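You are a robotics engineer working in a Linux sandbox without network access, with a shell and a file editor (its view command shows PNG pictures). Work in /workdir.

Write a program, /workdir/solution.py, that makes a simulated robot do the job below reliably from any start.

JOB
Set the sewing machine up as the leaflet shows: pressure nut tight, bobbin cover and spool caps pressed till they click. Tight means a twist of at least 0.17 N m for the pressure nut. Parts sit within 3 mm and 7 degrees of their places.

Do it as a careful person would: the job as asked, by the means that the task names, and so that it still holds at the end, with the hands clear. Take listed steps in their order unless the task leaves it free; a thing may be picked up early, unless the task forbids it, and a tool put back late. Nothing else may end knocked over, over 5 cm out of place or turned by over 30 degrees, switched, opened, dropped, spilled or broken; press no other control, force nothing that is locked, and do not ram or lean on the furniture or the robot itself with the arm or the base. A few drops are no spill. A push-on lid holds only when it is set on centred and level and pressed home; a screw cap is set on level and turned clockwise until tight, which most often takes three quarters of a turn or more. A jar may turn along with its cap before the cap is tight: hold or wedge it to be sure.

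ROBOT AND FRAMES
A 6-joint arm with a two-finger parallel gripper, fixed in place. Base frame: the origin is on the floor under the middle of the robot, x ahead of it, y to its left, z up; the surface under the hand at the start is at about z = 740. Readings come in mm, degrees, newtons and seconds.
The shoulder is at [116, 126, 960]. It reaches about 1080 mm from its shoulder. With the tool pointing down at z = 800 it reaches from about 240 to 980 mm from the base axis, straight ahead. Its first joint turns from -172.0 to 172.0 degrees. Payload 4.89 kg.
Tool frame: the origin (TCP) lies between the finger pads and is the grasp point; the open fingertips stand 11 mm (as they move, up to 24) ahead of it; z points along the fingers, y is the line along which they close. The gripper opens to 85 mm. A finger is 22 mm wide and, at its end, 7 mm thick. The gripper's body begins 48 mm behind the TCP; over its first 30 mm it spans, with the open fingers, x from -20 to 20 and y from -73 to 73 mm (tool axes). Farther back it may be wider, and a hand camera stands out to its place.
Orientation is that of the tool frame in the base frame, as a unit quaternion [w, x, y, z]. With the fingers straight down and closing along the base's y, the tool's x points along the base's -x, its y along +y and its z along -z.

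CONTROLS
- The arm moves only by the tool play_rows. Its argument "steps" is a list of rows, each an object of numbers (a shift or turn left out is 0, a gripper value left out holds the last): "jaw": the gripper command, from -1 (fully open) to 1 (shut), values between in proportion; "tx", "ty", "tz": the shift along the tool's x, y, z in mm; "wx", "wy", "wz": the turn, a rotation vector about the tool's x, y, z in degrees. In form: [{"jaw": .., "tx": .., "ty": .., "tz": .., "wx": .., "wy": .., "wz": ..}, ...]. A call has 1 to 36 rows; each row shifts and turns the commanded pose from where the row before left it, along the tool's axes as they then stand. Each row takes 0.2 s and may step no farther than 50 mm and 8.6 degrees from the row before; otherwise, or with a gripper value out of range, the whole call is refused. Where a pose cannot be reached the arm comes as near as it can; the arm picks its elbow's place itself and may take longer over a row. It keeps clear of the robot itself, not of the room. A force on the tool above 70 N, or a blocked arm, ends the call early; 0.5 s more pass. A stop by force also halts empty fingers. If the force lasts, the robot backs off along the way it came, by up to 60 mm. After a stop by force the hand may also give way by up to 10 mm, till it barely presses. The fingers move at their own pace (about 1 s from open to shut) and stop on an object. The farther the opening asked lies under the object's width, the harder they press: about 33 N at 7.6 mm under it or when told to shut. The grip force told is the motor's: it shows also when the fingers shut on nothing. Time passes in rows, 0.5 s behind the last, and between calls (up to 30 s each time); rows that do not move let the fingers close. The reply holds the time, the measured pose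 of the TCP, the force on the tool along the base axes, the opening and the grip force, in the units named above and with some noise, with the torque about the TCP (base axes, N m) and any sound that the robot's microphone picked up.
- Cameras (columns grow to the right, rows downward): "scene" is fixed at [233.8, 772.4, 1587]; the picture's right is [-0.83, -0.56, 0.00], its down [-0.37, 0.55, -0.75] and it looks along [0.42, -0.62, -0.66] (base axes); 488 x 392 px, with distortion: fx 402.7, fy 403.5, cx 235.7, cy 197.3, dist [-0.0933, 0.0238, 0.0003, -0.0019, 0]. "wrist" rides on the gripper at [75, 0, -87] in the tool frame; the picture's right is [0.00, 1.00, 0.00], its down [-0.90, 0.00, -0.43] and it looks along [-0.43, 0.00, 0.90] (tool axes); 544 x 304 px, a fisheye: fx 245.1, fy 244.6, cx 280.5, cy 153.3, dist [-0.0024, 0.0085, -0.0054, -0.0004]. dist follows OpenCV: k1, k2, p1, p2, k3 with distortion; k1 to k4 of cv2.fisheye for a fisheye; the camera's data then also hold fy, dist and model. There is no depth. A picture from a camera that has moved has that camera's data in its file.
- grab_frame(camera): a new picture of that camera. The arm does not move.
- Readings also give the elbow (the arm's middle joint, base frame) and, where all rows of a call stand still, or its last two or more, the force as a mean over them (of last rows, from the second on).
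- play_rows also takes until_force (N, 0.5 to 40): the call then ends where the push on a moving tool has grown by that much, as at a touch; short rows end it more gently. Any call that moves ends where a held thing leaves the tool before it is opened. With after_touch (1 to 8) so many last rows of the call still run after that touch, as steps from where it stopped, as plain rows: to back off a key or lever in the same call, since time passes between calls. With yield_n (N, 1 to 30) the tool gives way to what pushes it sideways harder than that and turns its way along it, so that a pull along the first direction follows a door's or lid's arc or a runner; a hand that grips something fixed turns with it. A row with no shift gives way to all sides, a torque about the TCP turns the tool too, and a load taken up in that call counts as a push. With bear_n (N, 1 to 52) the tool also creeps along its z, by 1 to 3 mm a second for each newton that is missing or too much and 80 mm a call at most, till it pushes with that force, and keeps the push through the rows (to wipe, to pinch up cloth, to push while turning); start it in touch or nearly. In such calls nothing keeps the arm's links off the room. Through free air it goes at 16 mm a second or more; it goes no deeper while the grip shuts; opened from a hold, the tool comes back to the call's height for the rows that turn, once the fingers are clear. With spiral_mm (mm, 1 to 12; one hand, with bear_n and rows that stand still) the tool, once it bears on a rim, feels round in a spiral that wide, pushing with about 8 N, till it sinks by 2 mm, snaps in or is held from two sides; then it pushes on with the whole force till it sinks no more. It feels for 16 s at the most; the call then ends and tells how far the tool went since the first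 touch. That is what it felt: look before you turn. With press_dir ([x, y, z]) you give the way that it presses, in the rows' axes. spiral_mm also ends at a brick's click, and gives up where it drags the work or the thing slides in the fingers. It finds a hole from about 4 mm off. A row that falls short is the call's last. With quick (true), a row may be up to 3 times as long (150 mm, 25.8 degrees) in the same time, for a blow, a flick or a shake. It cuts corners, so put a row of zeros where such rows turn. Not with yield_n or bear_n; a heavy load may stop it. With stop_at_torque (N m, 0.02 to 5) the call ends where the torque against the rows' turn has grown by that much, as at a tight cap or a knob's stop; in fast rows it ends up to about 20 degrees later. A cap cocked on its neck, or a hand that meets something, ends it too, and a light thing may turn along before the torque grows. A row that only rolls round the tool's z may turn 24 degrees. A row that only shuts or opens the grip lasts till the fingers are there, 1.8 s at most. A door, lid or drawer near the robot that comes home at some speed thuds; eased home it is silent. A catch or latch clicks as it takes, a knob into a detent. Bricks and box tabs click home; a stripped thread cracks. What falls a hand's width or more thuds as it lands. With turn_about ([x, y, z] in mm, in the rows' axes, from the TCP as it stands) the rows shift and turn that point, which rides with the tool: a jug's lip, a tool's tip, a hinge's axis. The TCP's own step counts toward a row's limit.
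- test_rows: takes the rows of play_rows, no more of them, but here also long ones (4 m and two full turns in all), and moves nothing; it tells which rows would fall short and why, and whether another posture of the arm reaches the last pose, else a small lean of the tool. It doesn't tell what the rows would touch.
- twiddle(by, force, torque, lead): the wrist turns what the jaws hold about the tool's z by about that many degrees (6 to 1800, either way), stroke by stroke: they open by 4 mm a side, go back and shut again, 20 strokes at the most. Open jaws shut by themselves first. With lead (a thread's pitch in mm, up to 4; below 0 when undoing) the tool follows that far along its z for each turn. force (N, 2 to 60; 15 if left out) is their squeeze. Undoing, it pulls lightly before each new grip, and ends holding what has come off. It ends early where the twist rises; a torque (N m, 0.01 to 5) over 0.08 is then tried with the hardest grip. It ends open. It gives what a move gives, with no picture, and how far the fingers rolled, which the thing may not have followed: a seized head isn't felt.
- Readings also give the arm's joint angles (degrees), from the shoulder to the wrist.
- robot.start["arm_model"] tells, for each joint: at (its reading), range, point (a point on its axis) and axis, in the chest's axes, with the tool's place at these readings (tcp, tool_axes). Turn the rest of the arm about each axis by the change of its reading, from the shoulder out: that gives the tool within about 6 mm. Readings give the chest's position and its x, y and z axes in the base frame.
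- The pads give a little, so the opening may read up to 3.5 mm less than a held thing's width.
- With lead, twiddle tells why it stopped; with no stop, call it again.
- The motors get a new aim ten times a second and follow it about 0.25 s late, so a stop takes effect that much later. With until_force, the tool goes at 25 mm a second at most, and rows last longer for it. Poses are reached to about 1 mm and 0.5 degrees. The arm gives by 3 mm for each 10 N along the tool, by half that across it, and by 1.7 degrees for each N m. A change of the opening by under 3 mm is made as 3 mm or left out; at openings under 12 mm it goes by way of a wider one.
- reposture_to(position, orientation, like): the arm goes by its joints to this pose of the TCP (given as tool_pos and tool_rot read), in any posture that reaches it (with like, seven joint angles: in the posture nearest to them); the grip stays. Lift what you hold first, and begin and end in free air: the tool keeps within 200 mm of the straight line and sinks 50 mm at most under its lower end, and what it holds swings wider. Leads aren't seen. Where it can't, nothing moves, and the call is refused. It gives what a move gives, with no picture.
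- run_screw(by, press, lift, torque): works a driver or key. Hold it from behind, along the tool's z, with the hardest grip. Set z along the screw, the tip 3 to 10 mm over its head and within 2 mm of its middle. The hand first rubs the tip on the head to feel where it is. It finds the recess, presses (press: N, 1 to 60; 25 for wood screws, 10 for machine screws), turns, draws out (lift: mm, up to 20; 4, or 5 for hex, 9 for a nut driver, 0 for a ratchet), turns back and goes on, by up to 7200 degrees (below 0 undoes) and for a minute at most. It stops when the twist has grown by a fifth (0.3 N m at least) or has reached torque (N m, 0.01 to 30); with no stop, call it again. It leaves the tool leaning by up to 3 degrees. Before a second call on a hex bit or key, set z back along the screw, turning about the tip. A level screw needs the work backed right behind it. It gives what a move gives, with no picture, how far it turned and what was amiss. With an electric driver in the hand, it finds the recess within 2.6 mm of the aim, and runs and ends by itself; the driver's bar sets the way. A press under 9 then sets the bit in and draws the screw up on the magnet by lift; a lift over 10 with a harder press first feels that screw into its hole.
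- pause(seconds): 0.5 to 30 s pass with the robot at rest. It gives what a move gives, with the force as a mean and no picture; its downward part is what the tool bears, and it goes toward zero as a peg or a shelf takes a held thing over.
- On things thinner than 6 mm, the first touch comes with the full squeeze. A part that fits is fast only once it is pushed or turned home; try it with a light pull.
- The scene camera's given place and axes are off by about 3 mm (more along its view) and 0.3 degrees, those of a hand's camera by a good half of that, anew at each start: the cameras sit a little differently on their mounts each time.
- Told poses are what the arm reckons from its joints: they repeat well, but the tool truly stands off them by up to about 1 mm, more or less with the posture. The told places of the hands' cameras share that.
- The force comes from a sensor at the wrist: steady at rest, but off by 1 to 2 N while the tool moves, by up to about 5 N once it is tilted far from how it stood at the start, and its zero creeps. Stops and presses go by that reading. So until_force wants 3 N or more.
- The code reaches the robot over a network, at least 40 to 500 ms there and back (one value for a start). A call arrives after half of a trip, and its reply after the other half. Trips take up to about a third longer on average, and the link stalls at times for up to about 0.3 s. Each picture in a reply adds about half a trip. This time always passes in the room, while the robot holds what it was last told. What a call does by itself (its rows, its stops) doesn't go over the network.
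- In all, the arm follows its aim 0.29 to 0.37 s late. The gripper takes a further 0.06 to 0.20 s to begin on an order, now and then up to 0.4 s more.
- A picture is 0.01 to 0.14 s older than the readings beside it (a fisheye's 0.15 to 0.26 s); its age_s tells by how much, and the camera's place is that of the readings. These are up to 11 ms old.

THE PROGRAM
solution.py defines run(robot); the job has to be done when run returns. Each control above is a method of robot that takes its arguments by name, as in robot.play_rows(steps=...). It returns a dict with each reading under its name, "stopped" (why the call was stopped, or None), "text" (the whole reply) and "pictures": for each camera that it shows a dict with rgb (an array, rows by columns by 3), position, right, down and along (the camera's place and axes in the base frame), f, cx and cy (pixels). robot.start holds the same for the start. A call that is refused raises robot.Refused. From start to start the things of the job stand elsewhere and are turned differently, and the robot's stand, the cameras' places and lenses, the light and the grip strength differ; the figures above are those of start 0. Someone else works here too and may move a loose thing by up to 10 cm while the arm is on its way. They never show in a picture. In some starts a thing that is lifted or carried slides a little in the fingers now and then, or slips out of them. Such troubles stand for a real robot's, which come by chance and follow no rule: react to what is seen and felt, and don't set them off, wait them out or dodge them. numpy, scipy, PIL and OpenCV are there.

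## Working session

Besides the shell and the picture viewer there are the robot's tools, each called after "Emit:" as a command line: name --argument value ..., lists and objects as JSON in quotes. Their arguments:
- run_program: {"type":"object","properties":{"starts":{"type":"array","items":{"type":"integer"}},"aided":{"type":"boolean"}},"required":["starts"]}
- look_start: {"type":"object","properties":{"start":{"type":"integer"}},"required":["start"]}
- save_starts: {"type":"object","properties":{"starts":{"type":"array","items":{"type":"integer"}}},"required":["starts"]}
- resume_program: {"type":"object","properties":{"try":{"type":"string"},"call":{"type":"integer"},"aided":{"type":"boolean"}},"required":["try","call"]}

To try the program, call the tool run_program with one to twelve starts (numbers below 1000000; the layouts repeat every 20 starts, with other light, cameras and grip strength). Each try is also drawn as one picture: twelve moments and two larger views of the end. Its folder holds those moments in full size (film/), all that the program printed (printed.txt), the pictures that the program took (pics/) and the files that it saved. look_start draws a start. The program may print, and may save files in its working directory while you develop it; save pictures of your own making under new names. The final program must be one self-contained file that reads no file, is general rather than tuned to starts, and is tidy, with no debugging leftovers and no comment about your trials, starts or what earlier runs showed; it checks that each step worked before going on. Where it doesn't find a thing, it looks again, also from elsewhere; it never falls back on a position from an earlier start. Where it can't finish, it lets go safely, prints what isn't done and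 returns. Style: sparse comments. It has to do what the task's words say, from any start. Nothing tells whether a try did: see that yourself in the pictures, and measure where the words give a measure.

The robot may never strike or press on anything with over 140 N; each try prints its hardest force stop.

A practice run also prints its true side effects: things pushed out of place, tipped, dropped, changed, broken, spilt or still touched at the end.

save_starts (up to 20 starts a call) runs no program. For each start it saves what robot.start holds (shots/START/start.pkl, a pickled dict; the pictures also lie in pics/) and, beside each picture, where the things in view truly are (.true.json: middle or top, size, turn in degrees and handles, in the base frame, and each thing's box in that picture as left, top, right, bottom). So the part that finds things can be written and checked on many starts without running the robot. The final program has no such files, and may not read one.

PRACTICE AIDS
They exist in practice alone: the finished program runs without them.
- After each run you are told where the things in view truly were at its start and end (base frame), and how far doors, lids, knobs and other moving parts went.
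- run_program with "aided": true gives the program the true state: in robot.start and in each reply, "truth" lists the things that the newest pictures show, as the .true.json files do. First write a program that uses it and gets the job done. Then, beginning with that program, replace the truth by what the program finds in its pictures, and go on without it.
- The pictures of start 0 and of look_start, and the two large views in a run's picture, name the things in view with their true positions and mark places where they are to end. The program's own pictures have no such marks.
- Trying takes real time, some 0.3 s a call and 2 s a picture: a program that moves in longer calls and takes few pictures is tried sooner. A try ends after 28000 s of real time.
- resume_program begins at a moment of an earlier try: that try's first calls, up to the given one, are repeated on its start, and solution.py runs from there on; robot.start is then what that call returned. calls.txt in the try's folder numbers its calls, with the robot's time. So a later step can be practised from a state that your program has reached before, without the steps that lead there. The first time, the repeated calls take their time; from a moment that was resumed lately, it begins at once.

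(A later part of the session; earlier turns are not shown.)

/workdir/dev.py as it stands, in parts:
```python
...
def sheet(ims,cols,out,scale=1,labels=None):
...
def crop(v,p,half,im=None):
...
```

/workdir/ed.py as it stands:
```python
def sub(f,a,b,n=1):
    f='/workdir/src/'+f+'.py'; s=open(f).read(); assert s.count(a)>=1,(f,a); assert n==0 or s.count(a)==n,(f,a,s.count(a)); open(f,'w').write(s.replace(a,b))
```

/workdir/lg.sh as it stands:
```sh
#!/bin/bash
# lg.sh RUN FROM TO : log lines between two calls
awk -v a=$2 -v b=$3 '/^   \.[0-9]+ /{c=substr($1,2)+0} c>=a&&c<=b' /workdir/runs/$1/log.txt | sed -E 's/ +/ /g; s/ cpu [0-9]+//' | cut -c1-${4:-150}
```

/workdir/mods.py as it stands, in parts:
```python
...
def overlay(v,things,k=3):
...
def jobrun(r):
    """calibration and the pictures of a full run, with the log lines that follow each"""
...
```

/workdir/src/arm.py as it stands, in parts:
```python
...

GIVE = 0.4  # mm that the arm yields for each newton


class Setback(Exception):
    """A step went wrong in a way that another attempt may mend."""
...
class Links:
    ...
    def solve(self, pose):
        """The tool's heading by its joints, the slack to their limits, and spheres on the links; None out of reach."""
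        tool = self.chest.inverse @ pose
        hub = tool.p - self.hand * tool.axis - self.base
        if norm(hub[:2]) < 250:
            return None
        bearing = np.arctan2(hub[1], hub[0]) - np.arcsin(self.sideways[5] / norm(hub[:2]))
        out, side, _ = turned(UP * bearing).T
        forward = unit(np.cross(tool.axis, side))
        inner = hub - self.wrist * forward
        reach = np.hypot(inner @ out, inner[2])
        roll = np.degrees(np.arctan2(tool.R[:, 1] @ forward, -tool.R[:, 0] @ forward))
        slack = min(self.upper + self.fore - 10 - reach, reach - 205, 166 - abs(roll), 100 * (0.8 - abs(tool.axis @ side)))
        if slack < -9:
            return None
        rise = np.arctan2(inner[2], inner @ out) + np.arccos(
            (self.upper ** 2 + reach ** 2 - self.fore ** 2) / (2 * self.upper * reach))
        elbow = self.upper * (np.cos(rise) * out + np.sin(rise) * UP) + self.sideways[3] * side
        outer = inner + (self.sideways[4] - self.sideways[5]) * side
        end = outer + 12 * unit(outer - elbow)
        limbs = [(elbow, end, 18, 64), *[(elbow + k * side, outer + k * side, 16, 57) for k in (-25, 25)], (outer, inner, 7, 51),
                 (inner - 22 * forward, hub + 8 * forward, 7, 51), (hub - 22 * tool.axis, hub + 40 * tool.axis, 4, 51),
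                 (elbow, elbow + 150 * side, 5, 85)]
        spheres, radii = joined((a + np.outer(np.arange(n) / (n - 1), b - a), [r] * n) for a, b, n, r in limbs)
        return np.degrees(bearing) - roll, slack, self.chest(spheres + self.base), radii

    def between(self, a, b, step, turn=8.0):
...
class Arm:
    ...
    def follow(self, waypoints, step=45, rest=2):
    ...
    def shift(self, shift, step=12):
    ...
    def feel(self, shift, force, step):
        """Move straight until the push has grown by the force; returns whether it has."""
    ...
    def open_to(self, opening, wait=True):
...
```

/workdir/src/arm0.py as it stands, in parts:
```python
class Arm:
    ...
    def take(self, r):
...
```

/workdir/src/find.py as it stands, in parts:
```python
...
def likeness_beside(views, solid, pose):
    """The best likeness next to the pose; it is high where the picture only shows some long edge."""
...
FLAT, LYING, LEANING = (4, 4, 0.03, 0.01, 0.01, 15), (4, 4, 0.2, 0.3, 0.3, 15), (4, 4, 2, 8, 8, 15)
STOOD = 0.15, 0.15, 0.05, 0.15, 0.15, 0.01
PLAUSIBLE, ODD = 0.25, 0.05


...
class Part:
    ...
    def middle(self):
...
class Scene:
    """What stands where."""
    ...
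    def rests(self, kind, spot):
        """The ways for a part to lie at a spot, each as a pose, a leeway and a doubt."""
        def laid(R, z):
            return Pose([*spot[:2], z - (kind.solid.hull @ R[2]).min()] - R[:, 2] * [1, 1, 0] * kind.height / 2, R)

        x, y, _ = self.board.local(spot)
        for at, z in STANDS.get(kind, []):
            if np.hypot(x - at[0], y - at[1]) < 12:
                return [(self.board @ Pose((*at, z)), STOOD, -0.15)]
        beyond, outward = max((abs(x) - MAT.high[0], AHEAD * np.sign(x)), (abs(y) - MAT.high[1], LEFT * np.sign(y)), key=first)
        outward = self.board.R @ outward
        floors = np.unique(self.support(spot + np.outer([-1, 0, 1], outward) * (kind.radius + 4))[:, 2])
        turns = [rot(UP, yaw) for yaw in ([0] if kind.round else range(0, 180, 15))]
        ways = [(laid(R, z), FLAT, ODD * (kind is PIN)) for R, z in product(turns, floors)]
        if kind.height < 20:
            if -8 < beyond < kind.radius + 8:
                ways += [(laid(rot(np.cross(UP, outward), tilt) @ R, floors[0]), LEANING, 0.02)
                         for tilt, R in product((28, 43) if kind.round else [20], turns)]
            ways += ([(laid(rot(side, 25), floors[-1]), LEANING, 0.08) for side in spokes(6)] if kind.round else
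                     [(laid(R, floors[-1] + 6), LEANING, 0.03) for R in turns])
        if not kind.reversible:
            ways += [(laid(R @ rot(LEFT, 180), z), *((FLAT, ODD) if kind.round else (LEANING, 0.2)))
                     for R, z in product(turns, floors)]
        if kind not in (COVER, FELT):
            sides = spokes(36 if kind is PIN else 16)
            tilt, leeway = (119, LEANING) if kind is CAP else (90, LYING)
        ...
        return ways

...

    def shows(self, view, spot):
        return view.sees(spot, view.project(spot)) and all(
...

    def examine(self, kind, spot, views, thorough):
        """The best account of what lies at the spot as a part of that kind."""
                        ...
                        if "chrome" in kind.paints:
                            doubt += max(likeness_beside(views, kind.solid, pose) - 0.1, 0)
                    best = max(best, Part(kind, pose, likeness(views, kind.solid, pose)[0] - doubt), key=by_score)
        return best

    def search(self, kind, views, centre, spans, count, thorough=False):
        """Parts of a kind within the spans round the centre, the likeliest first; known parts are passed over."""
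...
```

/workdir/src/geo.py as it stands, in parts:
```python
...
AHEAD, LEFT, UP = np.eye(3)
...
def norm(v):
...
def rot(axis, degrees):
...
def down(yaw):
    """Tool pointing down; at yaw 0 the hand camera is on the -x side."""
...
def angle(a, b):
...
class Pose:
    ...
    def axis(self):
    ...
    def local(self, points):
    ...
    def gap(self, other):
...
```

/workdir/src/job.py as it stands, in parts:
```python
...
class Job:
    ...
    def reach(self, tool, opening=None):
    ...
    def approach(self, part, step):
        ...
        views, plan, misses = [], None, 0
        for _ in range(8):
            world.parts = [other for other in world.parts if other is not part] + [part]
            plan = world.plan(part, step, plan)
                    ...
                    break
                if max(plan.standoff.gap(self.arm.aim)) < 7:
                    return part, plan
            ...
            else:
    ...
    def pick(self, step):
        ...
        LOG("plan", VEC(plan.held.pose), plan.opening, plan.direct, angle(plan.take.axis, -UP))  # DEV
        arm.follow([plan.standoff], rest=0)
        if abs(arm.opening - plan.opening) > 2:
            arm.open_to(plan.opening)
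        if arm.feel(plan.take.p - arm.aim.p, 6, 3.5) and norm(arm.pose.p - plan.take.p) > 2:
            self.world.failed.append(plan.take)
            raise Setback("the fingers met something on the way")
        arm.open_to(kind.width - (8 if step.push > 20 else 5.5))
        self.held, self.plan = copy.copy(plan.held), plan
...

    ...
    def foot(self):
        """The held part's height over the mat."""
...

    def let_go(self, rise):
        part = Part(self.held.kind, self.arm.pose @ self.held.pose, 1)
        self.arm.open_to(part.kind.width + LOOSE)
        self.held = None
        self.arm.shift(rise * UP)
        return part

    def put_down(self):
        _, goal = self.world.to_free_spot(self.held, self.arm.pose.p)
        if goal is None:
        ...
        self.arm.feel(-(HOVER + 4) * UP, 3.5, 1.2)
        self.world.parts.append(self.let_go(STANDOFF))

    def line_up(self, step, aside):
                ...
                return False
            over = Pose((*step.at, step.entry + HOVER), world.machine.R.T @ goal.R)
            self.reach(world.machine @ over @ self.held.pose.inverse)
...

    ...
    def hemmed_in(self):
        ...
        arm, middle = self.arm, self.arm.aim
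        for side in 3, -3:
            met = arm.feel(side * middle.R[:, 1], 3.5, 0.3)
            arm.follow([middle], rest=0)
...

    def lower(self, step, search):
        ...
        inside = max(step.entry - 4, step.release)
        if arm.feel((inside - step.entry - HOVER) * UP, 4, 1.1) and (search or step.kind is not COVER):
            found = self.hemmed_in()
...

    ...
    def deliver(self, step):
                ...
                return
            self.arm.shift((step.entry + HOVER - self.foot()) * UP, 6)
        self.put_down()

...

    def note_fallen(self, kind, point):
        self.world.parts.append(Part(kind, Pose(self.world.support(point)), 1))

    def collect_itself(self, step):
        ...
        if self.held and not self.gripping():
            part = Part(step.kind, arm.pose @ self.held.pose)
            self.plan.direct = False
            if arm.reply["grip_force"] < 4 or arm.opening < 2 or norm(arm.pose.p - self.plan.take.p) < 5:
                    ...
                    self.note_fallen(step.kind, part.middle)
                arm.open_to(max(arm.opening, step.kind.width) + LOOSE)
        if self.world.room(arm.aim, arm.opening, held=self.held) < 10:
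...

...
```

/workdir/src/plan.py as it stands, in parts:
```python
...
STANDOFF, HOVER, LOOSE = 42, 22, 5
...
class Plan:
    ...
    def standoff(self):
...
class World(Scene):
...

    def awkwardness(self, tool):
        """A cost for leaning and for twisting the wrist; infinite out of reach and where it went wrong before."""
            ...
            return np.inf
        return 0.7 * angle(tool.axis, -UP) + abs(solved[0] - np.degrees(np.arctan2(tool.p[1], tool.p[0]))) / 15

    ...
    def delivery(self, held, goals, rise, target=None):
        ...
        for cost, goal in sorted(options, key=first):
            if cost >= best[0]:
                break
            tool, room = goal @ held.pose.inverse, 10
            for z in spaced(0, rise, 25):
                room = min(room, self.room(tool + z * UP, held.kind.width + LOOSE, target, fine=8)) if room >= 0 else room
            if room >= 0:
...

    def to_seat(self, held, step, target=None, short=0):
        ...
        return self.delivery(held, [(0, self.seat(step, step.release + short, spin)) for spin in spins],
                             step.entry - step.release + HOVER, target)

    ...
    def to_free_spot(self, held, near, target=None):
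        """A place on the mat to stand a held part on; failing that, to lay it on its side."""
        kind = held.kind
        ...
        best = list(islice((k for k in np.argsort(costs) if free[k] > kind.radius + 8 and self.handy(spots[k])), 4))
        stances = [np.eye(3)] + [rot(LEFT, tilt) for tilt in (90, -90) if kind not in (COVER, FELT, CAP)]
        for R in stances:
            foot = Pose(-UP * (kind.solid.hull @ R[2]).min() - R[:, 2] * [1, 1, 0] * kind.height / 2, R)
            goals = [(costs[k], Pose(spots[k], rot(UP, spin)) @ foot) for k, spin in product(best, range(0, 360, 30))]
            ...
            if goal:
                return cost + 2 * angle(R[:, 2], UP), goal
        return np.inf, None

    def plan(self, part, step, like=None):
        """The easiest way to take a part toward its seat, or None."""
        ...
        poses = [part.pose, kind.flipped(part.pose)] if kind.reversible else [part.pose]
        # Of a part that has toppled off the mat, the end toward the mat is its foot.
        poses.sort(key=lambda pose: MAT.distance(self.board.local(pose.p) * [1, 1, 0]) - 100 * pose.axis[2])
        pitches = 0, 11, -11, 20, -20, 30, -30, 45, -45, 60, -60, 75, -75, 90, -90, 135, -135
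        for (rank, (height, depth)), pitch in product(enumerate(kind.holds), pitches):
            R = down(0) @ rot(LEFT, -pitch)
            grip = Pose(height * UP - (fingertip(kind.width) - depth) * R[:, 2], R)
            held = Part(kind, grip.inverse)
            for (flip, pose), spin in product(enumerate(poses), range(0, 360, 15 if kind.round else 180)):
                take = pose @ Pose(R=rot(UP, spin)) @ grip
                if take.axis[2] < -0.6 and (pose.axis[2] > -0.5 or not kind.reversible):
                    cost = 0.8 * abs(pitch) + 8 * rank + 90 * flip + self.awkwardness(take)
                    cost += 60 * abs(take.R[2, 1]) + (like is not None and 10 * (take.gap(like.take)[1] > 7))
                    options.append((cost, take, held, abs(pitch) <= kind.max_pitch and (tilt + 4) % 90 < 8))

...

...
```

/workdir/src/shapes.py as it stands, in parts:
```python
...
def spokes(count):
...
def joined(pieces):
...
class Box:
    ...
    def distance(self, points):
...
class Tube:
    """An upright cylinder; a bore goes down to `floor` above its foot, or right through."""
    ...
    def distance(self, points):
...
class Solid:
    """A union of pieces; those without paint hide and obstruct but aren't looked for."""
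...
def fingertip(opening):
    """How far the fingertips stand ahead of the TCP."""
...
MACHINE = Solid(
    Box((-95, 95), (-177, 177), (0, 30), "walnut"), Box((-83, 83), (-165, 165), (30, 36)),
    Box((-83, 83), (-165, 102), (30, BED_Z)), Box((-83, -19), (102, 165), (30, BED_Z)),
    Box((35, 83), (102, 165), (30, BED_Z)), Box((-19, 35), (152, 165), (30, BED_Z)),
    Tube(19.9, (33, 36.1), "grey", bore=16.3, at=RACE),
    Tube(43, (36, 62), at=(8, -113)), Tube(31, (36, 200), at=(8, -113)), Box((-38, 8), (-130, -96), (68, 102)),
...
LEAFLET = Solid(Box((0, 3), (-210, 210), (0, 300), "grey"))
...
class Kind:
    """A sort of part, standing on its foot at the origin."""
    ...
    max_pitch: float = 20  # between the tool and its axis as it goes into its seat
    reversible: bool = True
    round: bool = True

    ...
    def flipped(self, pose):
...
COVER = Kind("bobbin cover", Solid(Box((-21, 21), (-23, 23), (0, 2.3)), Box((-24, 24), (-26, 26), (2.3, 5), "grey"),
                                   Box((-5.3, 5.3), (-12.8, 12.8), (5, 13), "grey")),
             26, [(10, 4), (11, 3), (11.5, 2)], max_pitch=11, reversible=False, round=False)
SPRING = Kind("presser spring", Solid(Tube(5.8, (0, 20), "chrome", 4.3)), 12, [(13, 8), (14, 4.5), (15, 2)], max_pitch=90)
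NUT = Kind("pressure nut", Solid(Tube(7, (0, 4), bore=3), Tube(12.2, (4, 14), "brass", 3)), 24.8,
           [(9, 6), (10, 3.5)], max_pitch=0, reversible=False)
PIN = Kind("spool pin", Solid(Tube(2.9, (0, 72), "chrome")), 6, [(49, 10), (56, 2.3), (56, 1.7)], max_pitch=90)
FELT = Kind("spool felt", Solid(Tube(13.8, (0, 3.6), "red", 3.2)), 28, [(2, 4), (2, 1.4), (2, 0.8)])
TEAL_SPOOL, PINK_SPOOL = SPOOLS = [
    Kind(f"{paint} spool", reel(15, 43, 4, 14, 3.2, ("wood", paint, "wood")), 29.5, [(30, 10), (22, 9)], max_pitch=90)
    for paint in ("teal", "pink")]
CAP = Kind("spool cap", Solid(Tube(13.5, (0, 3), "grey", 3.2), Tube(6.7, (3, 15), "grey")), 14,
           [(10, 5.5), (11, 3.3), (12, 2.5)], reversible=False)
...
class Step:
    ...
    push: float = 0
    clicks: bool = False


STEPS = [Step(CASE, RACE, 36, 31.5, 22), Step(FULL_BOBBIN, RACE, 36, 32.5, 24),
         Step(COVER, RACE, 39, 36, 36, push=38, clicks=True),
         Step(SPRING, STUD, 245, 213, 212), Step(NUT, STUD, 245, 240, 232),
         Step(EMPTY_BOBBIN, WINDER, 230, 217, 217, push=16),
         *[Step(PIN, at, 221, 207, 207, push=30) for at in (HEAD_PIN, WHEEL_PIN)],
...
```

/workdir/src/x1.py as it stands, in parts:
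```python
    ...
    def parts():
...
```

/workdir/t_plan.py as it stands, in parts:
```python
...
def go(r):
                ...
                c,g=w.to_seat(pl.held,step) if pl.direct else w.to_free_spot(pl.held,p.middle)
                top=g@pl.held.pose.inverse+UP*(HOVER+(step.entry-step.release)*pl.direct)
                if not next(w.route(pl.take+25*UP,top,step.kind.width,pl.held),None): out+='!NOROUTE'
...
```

```bash
cd /workdir; ./lg.sh 016_start57 789 935 | grep -E "seen|plan|touch" | cut -c1-125 | awk '/plan/{print prev; print} /touch/{print} {prev=$0}'; echo;  ./lg.sh 016_start57 168 218 | grep -E "^ >|touch" | cut -c1-125; for r in 56 58 59; do python3 sm.py -v 016_start$r | grep sppi | tail -1 | cut -c1-200; done
```

```text
 > seen pink spool [ 354.9 -813. 754.1] tilt 89.9 score 0.75 TRUE off [-0.9 1. 0.9] tilt 90
 > plan [ 30. 0. 13.75 -0. -90. -0. ] 43.5 False 0.13
 .804 t1628 [202.7, -635.6, 778.3] F [0.6, -1.3, -0.6] w 28.8 16.9 stopped in row 21: touch 
 > seen pink spool [ 198.8 -628.6 763.9] tilt 90.0 score 0.74 TRUE off [-0.8 0.6 0.1] tilt 90
 > plan [ 30. 0. 13.75 -0. -90. -0. ] 43.5 False 7.51
 .826 t1668 [201.6, -636.2, 779.1] F [0.5, -1.1, -1.0] w 29.7 18.9 stopped in row 20: touch 
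 > seen pink spool [ 196.9 -629.1 763.9] tilt 89.9 score 0.70 TRUE off [-0.9 1.1 1.1] tilt 90
 > plan [ 30. 0. 13.75 -0. -90. -0. ] 43.5 False 7.5
 .856 t1736 [202.2, -635.2, 778.1] F [0.6, -1.3, -1.0] w 29.7 19.8 stopped in row 21: touch 
 > seen pink spool [ 195.7 -629. 764.1] tilt 89.8 score 0.68 TRUE off [-0.7 1. -0.1] tilt 90
 > plan [ 30. 0. 13.75 -0. -90. -0. ] 43.5 False 7.49
 .875 t1773 [201.6, -635.5, 778.0] F [0.6, -1.0, -0.9] w 29.3 18.7 stopped in row 21: touch 
 > seen pink spool [ 198.6 -628.4 763.9] tilt 89.9 score 0.69 TRUE off [-0.6 1.4 1.1] tilt 90
 > plan [ 30. 0. 13.75 -0. -90. -0. ] 43.5 False 7.49
 .897 t1813 [201.8, -635.5, 778.2] F [0.8, -1.2, -0.8] w 29.7 22.4 stopped in row 21: touch 
 > seen pink spool [ 193.8 -630.9 764. ] tilt 89.9 score 0.69 TRUE off [-0.8 0.9 1. ] tilt 90
 > plan [ 30. 0. 13.75 -0. -90. -0. ] 43.5 False 7.49
 .919 t1853 [202.3, -635.9, 778.4] F [0.6, -1.0, -0.9] w 29.3 18.7 stopped in row 21: touch 
 > seen pink spool [ 198.3 -627.3 764.2] tilt 89.9 score 0.70 TRUE off [-0.3 0.3 0.8] tilt 90
 > plan [ 21.25 0. 20.45 -0. -105. -0. ] 43.5 True 16.61

 > seen presser spring [ 497.8 -174.2 755. ] tilt 90.0 score 0.40 TRUE off [-0.8 2.2 1. ] tilt 90
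 > seen presser spring [ 498.4 -173.2 755.1] tilt 90.0 score 0.36 TRUE off [-1.4 1.2 0.9] tilt 90
 > seen presser spring [ 498.5 -173.3 755.1] tilt 90.0 score 0.35 TRUE off [-1.5 1.3 0.9] tilt 90
 > seen presser spring [ 499.6 -172.1 755.1] tilt 90.0 score 0.30 TRUE off [-2.6 0.1 0.9] tilt 90
 > sweep [-121. 258.] 0.32 0.24
 > seen presser spring [ 498.8 -172.7 755.1] tilt 90.0 score 0.35 TRUE off [-1.8 0.7 0.9] tilt 90
 > seen presser spring [ 498.2 -172.4 755. ] tilt 90.0 score 0.38 TRUE off [-1.2 0.4 1. ] tilt 90
 > seen presser spring [ 496.8 -172.7 755. ] tilt 90.0 score 0.33 TRUE off [0.2 0.7 1. ] tilt 90
 > seen presser spring [ 498.7 -172.4 755.1] tilt 90.0 score 0.31 TRUE off [-1.7 0.4 0.9] tilt 90
 > seen presser spring [ 499.3 -172.9 755.1] tilt 90.0 score 0.29 TRUE off [-2.3 0.9 0.9] tilt 90
 > plan [ 14.49 0. 26.38 -0. -105. -0. ] 26 True 15.0
 > held 0 presser spring [ 432.1 -404. 1026.9] tilt 0.4 score 0.24 TRUE off [-0. -0.1 -1.9] tilt 1
 > held z presser spring [ 432.1 -403.9 1026.6] tilt 0.4 score 0.19 [-0. 0.11 -0.27] 0.1 TRUE off [-0. -0.1 -1.6] tilt 1
 > machine [ 0.04 -0.11] [ 3.63 -4.8 0.97]
 .211 t392 [421.3, -385.3, 1016.9] F [-2.0, -3.1, -1.6] w 11.7 19.3 stopped in row 22: touch 
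 .212 t394 [422.4, -384.6, 1017.8] F [-1.7, -3.3, -1.5] w 11.7 19.6 stopped in row 10: touch 
 .214 t398 [420.7, -385.8, 1016.0] F [-1.5, -3.0, -1.5] w 11.7 19.5 stopped in row 8: touch 
 > hemmed True 246.81
 > slid 5.81
 > lowered 212.9
[333] sppi s0.47 s0.43 h0.20[0.1,-1.0,-0.5,0.0] z-0.4 m(-0.0,0.0) low203.29 T pre-0.42
[491] sppi s0.55 s0.49 h0.21[-0.2,0.2,1.0,0.0] z+1.1 m(-0.1,-0.3) low204.36 T pre0.08
[334] sppi s0.37 s0.43 h0.29[0.1,0.8,-0.2,0.0] z-0.2 m(0.1,-0.2) low204.56 T pre-0.54
```

```bash
cd /workdir && export OMP_NUM_THREADS=1 OPENBLAS_NUM_THREADS=1 && cat > t_lp.py <<'E'
from mods import *
import re
def nums(s): return [float(x) for x in re.findall(r'-?\d+\.?\d*',s)]
ims=[];labs=[]
for r in ['runs/016_start57','runs/016_start60','runs/015_start45']:
    b,m,L,view,_=jobrun(r); done=[]
    for n,ls in L.items():
        for l in ls[1:]:
            if l.startswith('seen spool pin') and nums(l)[3]>20:
                p=np.array(nums(l)[:3])
                if any(norm(p-q)<40 for q in done): continue
                done.append(p); v=view(n); ims.append(cv2.resize(crop(v,p,80,overlay(v,[])),(260,260))); labs.append('%s.%d %.2f'%(r[-2:],n,nums(l)[4]))
sheet(ims[:28],7,'v/a.png',1,labs)
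E
python3 t_lp.py
```

```text
(no output)
```

View /workdir/v/a.png

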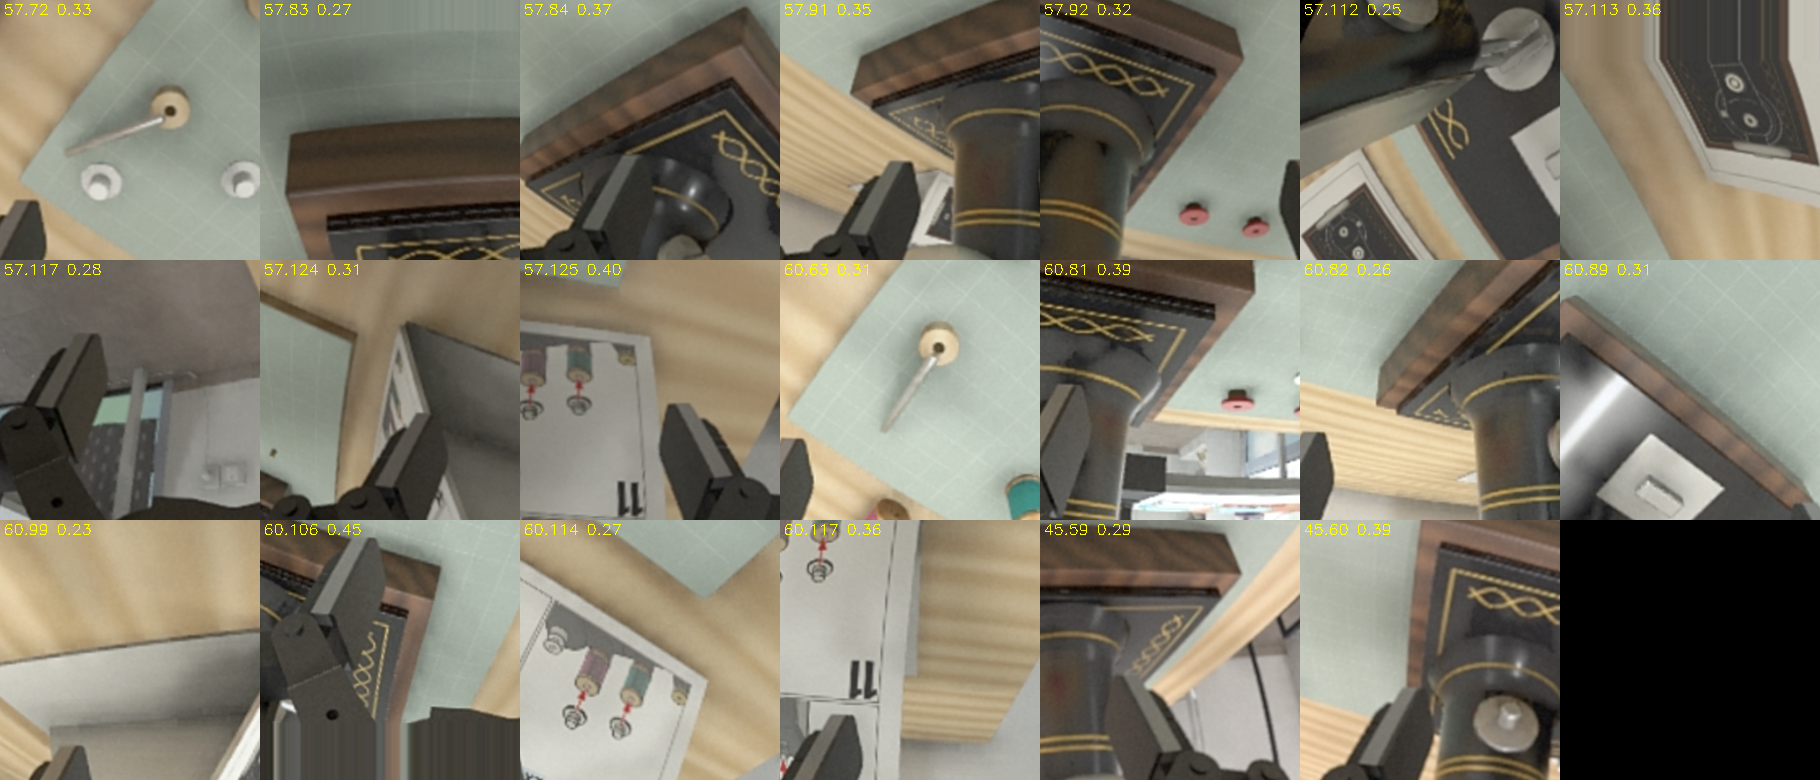

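```bash
cd /workdir && export OMP_NUM_THREADS=1 OPENBLAS_NUM_THREADS=1 && python3 - <<'E'
from ed import sub
# mast
sub('arm','''GIVE = 0.4  # mm that the arm yields for each newton
''','''GIVE = 0.4  # mm that the arm yields for each newton
MAST = -65, -150  # a post on the robot's own stand
''')
sub('arm','''        spheres, radii = joined((a + np.outer(np.arange(n) / (n - 1), b - a), [r] * n) for a, b, n, r in limbs)
        return np.degrees(bearing) - roll, slack, self.chest(spheres + self.base), radii
''','''        spheres, radii = joined((self.base + a + np.outer(np.arange(n) / (n - 1), b - a), [r] * n) for a, b, n, r in limbs)
        slack = min(slack, 3 * (norm(spheres[:18, :2] - MAST).min() - 78))
        return np.degrees(bearing) - roll, slack, self.chest(spheres), radii
''')
# kinds
sub('shapes','''    reversible: bool = True
''','''    stances: tuple = (0, 35, 90)  # tilts at which it may be let go on the mat
    reversible: bool = True
''')
sub('shapes','''             26, [(10, 4), (11, 3), (11.5, 2)], max_pitch=11, reversible=False, round=False)
SPRING = Kind("presser spring", Solid(Tube(5.8, (0, 20), "chrome", 4.3)), 12, [(13, 8), (14, 4.5), (15, 2)], max_pitch=90)
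''','''             26, [(10, 4), (11, 3), (11.5, 2)], max_pitch=11, stances=(0, 35), reversible=False, round=False)
UPTURNED_COVER = Kind("bobbin cover", Solid(Box((-5.3, 5.3), (-12.8, 12.8), (0, 8)), Box((-24, 24), (-26, 26), (8, 11))),
                      52, [(9.5, 4), (9.5, 2.5)], max_pitch=-1, stances=(110,), reversible=False, round=False)
SPRING = Kind("presser spring", Solid(Tube(5.8, (0, 20), "chrome", 4.3)), 12, [(13, 8), (14, 4.5), (15, 2)],
              max_pitch=90, stances=(0, 90))
''')
sub('shapes','''max_pitch=0, reversible=False)''','''max_pitch=0, stances=(0, 25, 90), reversible=False)''')
sub('shapes','''[(49, 10), (56, 2.3), (56, 1.7)], max_pitch=90)''','''[(49, 10), (56, 5), (56, 2.3), (56, 1.7)],
           max_pitch=90, stances=(0, 90))''')
sub('shapes','''[(2, 4), (2, 1.4), (2, 0.8)])''','''[(2, 4), (2, 1.4), (2, 0.8), (3, 1.4), (3, 0.6)],
            stances=(0, 35))''')
sub('shapes',''', 29.5, [(30, 10), (22, 9)], max_pitch=90)
''',''', 29.5, [(30, 10), (22, 9), (30, 5)],
         max_pitch=90, stances=(0, 90))
''')
sub('shapes','''    clicks: bool = False
''','''    clicks: bool = False

    @property
    def hover(self):
        """Where the part's foot is held for a look; a long part may have slid farther."""
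        return self.entry + 20 + self.kind.height / 6
''')
sub('plan','''                             step.entry - step.release + HOVER, target)''','''                             step.hover - step.release, target)''')
sub('plan','''        """A place on the mat to stand a held part on; failing that, to lay it on its side."""''','''        """A place on the mat to set a held part down on, as upright as the grip allows."""''')
sub('plan','''        stances = [np.eye(3)] + [rot(LEFT, tilt) for tilt in (90, -90) if kind not in (COVER, FELT, CAP)]
        for R in stances:
''','''        for tilt in kind.stances:
            R = min(rot(LEFT, tilt), rot(LEFT, -tilt), key=lambda R: R[2] @ held.pose.R[2])
''')
sub('plan','''cost + 2 * angle(R[:, 2], UP), goal''','''cost + 2 * tilt, goal''')
sub('plan','''        # Of a part that has toppled''','''        if kind is COVER and tilt > 90:
            kind, poses = UPTURNED_COVER, [kind.flipped(part.pose)]
        # Of a part that has toppled''')
sub('plan','''        for (rank, (height, depth)), pitch in product(enumerate(kind.holds), pitches):
            R = down(0) @ rot(LEFT, -pitch)
            grip = Pose(height * UP - (fingertip(kind.width) - depth) * R[:, 2], R)
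''','''        for (rank, (height, depth)), pitch, aside in product(enumerate(kind.holds), pitches, (0, 6.5, -6.5)):
            R = down(0) @ rot(LEFT, -pitch)
            grip = Pose(height * UP - R @ [aside, 0, fingertip(kind.width) - depth], R)
''')
sub('plan','''                if take.axis[2] < -0.6 and (pose.axis[2] > -0.5 or not kind.reversible):
                    cost = 0.8 * abs(pitch) + 8 * rank + 90 * flip + self.awkwardness(take)
''','''                at_low_corner = aside * take.R[2, 0] < -1
                if take.axis[2] < -0.6 and (pose.axis[2] > -0.5 or not kind.reversible) and (at_low_corner or not aside):
                    cost = 0.8 * abs(pitch) + 8 * rank + 5 * abs(aside) + 90 * flip + 0.7 * angle(take.axis, -UP)
''')
sub('plan','''            if cost >= best[0]:
                break
            for extra in 14, 7:
''','''            if cost >= best[0]:
                break
            cost += self.awkwardness(take, leaning=0)
            for extra in (14, 7) if cost < best[0] else ():
''')
sub('plan','''    def awkwardness(self, tool):''','''    def awkwardness(self, tool, leaning=0.7):''')
sub('plan','''        return 0.7 * angle(tool.axis, -UP) +''','''        return leaning * angle(tool.axis, -UP) +''')
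# job
sub('job','''        for _ in range(8):
            world.parts =''','''        for looks in range(8):
            world.parts =''')
sub('job','''.gap(self.arm.aim)) < 7:''','''.gap(self.arm.aim)) < 7 * (looks - 1):''')
sub('job','''        arm.follow([plan.standoff], rest=0)
''','''        if max(plan.standoff.gap(arm.aim)) > 7:
            self.reach(plan.standoff, plan.opening)
        arm.follow([plan.standoff], rest=0)
''')
sub('job','''        if arm.feel(plan.take.p - arm.aim.p, 6, 3.5) and norm(arm.pose.p - plan.take.p) > 2:
            self.world.failed.append(plan.take)
            raise Setback("the fingers met something on the way")
        arm.open_to(kind.width - (8''','''        if arm.feel(plan.take.p - arm.aim.p, 6, 3.5):
            if norm(arm.pose.p - plan.take.p) > 4:
                self.world.failed.append(plan.take)
                raise Setback("the fingers met something on the way")
            arm.follow([plan.take + 0.7 * UP], rest=0)
        arm.open_to(plan.held.kind.width - (8''')
sub('job','''    def let_go(self, rise):
        part = Part(self.held.kind, self.arm.pose @ self.held.pose, 1)
        self.arm.open_to(part.kind.width + LOOSE)
        self.held = None
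        self.arm.shift(rise * UP)
        return part

    def put_down(self):
''','''    def let_go(self, rise):
        self.arm.open_to(self.held.kind.width + LOOSE)
        self.held = None
        self.arm.shift(rise * UP)

    def put_down(self, kind):
''')
sub('job','''        self.world.parts.append(self.let_go(STANDOFF))
''','''        if angle(goal.axis, UP) > 60:
            self.world.failed.append(self.plan.take)
        self.note_loose(kind, self.held.kind.middle(goal))
        self.let_go(STANDOFF)
''')
sub('job','self.put_down()','self.put_down(step.kind)',2)
sub('job','note_fallen','note_loose',0)
sub('job','over = Pose((*step.at, step.entry + HOVER)','over = Pose((*step.at, step.hover)')
sub('job','(inside - step.entry - HOVER) * UP','(inside - step.hover) * UP')
sub('job','(step.entry + HOVER - self.foot())','(step.hover - self.foot())')
sub('job','''        for side in 3, -3:
            met = arm.feel(side * middle.R[:, 1], 3.5, 0.3)''','''        for side in 6, -6:
            met = arm.feel(side * middle.R[:, 1], 3, 0.35)''')
sub('job','''            part = Part(step.kind, arm.pose @ self.held.pose)
''','''            part = Part(self.held.kind, arm.pose @ self.held.pose)
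''')
sub('job','''max(arm.opening, step.kind.width)''','''max(arm.opening, part.kind.width)''')
# find
sub('find','''        if not kind.reversible:
            ways += [(laid(R @ rot(LEFT, 180), z), *((FLAT, ODD) if kind.round else (LEANING, 0.2)))
                     for R, z in product(turns, floors)]
''','''        if kind is PIN:
            ways += [(laid(rot(side, 77), floors[0]), LEANING, ODD) for side in spokes(36)]
        if kind is COVER:
            ways += [(laid(R @ rot(LEFT, tilt), z), LEANING, UPT) for R, z, tilt in product(turns, floors, (160, 180, 200))]
        elif not kind.reversible:
            ways += [(laid(rot(LEFT, 180), z), FLAT, ODD) for z in floors]
''')
sub('find','''PLAUSIBLE, ODD = 0.25, 0.05''','''PLAUSIBLE, ODD = 0.25, 0.05
UPT = 0.2''')
sub('find','''                            doubt += max(likeness_beside(views, kind.solid, pose) - 0.1, 0)
''','''                            doubt += max(likeness_beside(views, kind.solid, pose) - 0.1, 0)
                            doubt += 0.25 * (leeway is not FLAT and self.among_edges(kind.middle(pose)))
''')
sub('find','''    def shows(self''','''    def among_edges(self, point):
        """Whether the machine, the leaflet or the table's rim is near; their edges can look like a lying rod."""
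        above = point + np.outer(range(0, 260, 20), UP)
        return (MACHINE.distance(self.machine.local(point)) < 20 or LEAFLET.distance(self.leaflet.local(above)).min() < 30
                or self.board.local(point)[0] < -230)

    def shows(self''')
E
sed -i 's/UP\*(HOVER+(step.entry-step.release)\*pl.direct)/UP*(step.hover-step.release if pl.direct else HOVER)/' t_plan.py
cat > t_cv.py <<'E'
from mods import *
import re,mods,multiprocessing
def nums(s): return [float(x) for x in re.findall(r'-?\d+\.?\d*',s)]
rests=Scene.rests
def go(r):
    b,m,L,view,_=jobrun(r); sc=Scene(b); sc.machine=m; out=[]; prev=None
    for n,ls in L.items():
        l=[l for l in ls[1:] if l.startswith('seen bobbin cover') and 'TRUE' in l]
        if l and prev==n-1 and len(out)<6 and norm(np.array(nums(l[0])[5:8]))<15:
            vs=[view(n),view(n-1)]; p=np.array(nums(l[0])[:3]); o=[nums(l[0])[-1]]
            for use in vs,vs[1:]:
              for s in 1,-1:
                Scene.rests=lambda self,k,sp:[(a,b_,0 if s<0 else c) for a,b_,c in rests(self,k,sp) if a.axis[2]*s>0]
                e=sc.examine(COVER,p,use,True); o.append(round(e.score,2))
                if s<0 and use is vs: t=round(angle(e.pose.axis,UP))
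            out.append(o+[t])
        if l: prev=n
    return out
with multiprocessing.Pool(2) as pool: A=np.array(sum(pool.map(go,sorted(glob.glob('runs/01[3-6]*'))),[]))
U=A[A[:,0]<90]; print('upright: margin two views',np.sort(U[:,1]-U[:,2])[:8],'one',np.sort(U[:,3]-U[:,4])[:8]); print(A[A[:,0]>90])
E
python3 t_cv.py
cat > t_lp.py <<'E'
from mods import *
for r,ns,p in ('runs/016_start57',range(72,76),(155,-778,761)),('runs/016_start60',range(62,66),(710,-318,762)):
    b,m,L,view,_=jobrun(r); sc=Scene(b); sc.machine=m
    for n in ns:
        for vs in [view(n)],[view(n),view(n+1)]:
            f=sc.search(PIN,vs,np.array(p)+[20,10,0],(130,130),6,True)
            print(n,len(vs),[(round(x.score,2).item(),round(norm(x.middle-p),1).item(),round(angle(x.pose.axis,UP))) for x in f[:4]])
E
python3 t_lp.py
```

```text
upright: margin two views [-0.23 -0.23 -0.07 -0.04 -0.03 -0.01  0.03  0.04] one [-0.22 -0.18 -0.08 -0.06 -0.06  0.    0.    0.03]
[[157.     0.62   0.74   0.58   0.76 156.  ]
 [158.     0.63   0.76   0.59   0.78 157.  ]
 [158.     0.63   0.71   0.61   0.78 157.  ]
 [159.     0.63   0.74   0.61   0.8  158.  ]
 [159.     0.64   0.74   0.45   0.74 158.  ]]
72 1 [(0.75, 119.6, 0), (0.38, 2.0, 73), (0.34, 2.7, 71), (0.26, 4.7, 92)]
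72 2 [(0.54, 119.1, 0), (0.52, 1.9, 75), (0.52, 2.1, 75), (0.33, 3.3, 81)]
73 1 [(0.49, 1.8, 75), (0.46, 6.6, 75), (0.41, 119.2, 0), (0.4, 2.6, 80)]Traceback (most recent call last):
  File "/workdir/t_lp.py", line 7, in <module>
    print(n,len(vs),[(round(x.score,2).item(),round(norm(x.middle-p),1).item(),round(angle(x.pose.axis,UP))) for x in f[:4]])
                      ^^^^^^^^^^^^^^^^^^^^^
AttributeError: 'int' object has no attribute 'item'
```

```bash
cd /workdir && wc -l src/*.py && cat build.sh && ls
```

```text
  160 src/arm.py
   67 src/arm0.py
   68 src/devlog.py
  257 src/find.py
  129 src/geo.py
  492 src/job.py
  216 src/plan.py
  298 src/shapes.py
  168 src/vision.py
   41 src/x1.py
   29 src/x2.py
   22 src/x3.py
 1947 total
#!/bin/bash
cd /workdir/src
if [ "$1" = dev ]; then cat geo.py devlog.py shapes.py vision.py find.py arm.py plan.py job.py | sed "s/^DROPS = \[\]/DROPS = [$2]/" > ../solution.py
else cat geo.py shapes.py vision.py find.py arm.py plan.py job.py | grep -v '# DEV$' > ../solution.py; fi
python3 -c "import ast;ast.parse(open('/workdir/solution.py').read())"
D0.npy
bak
build.sh
cal.pkl
cal.py
colours.pkl
dev.py
ed.py
fake.py
lay.py
layouts.txt
lg.sh
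mast.pkl
meas.py
mods.py
parts.pkl
pics
runs
shots
sm.py
solution.py
src
start0
t.py
t_c.py
t_close.py
t_cv.py
t_f.py
t_h.py
t_l.py
t_lp.py
t_m.py
t_p2.py
t_pin.py
t_plan.py
t_r.py
t_race.py
t_s.py
t_stock.py
t_w.py
v
```

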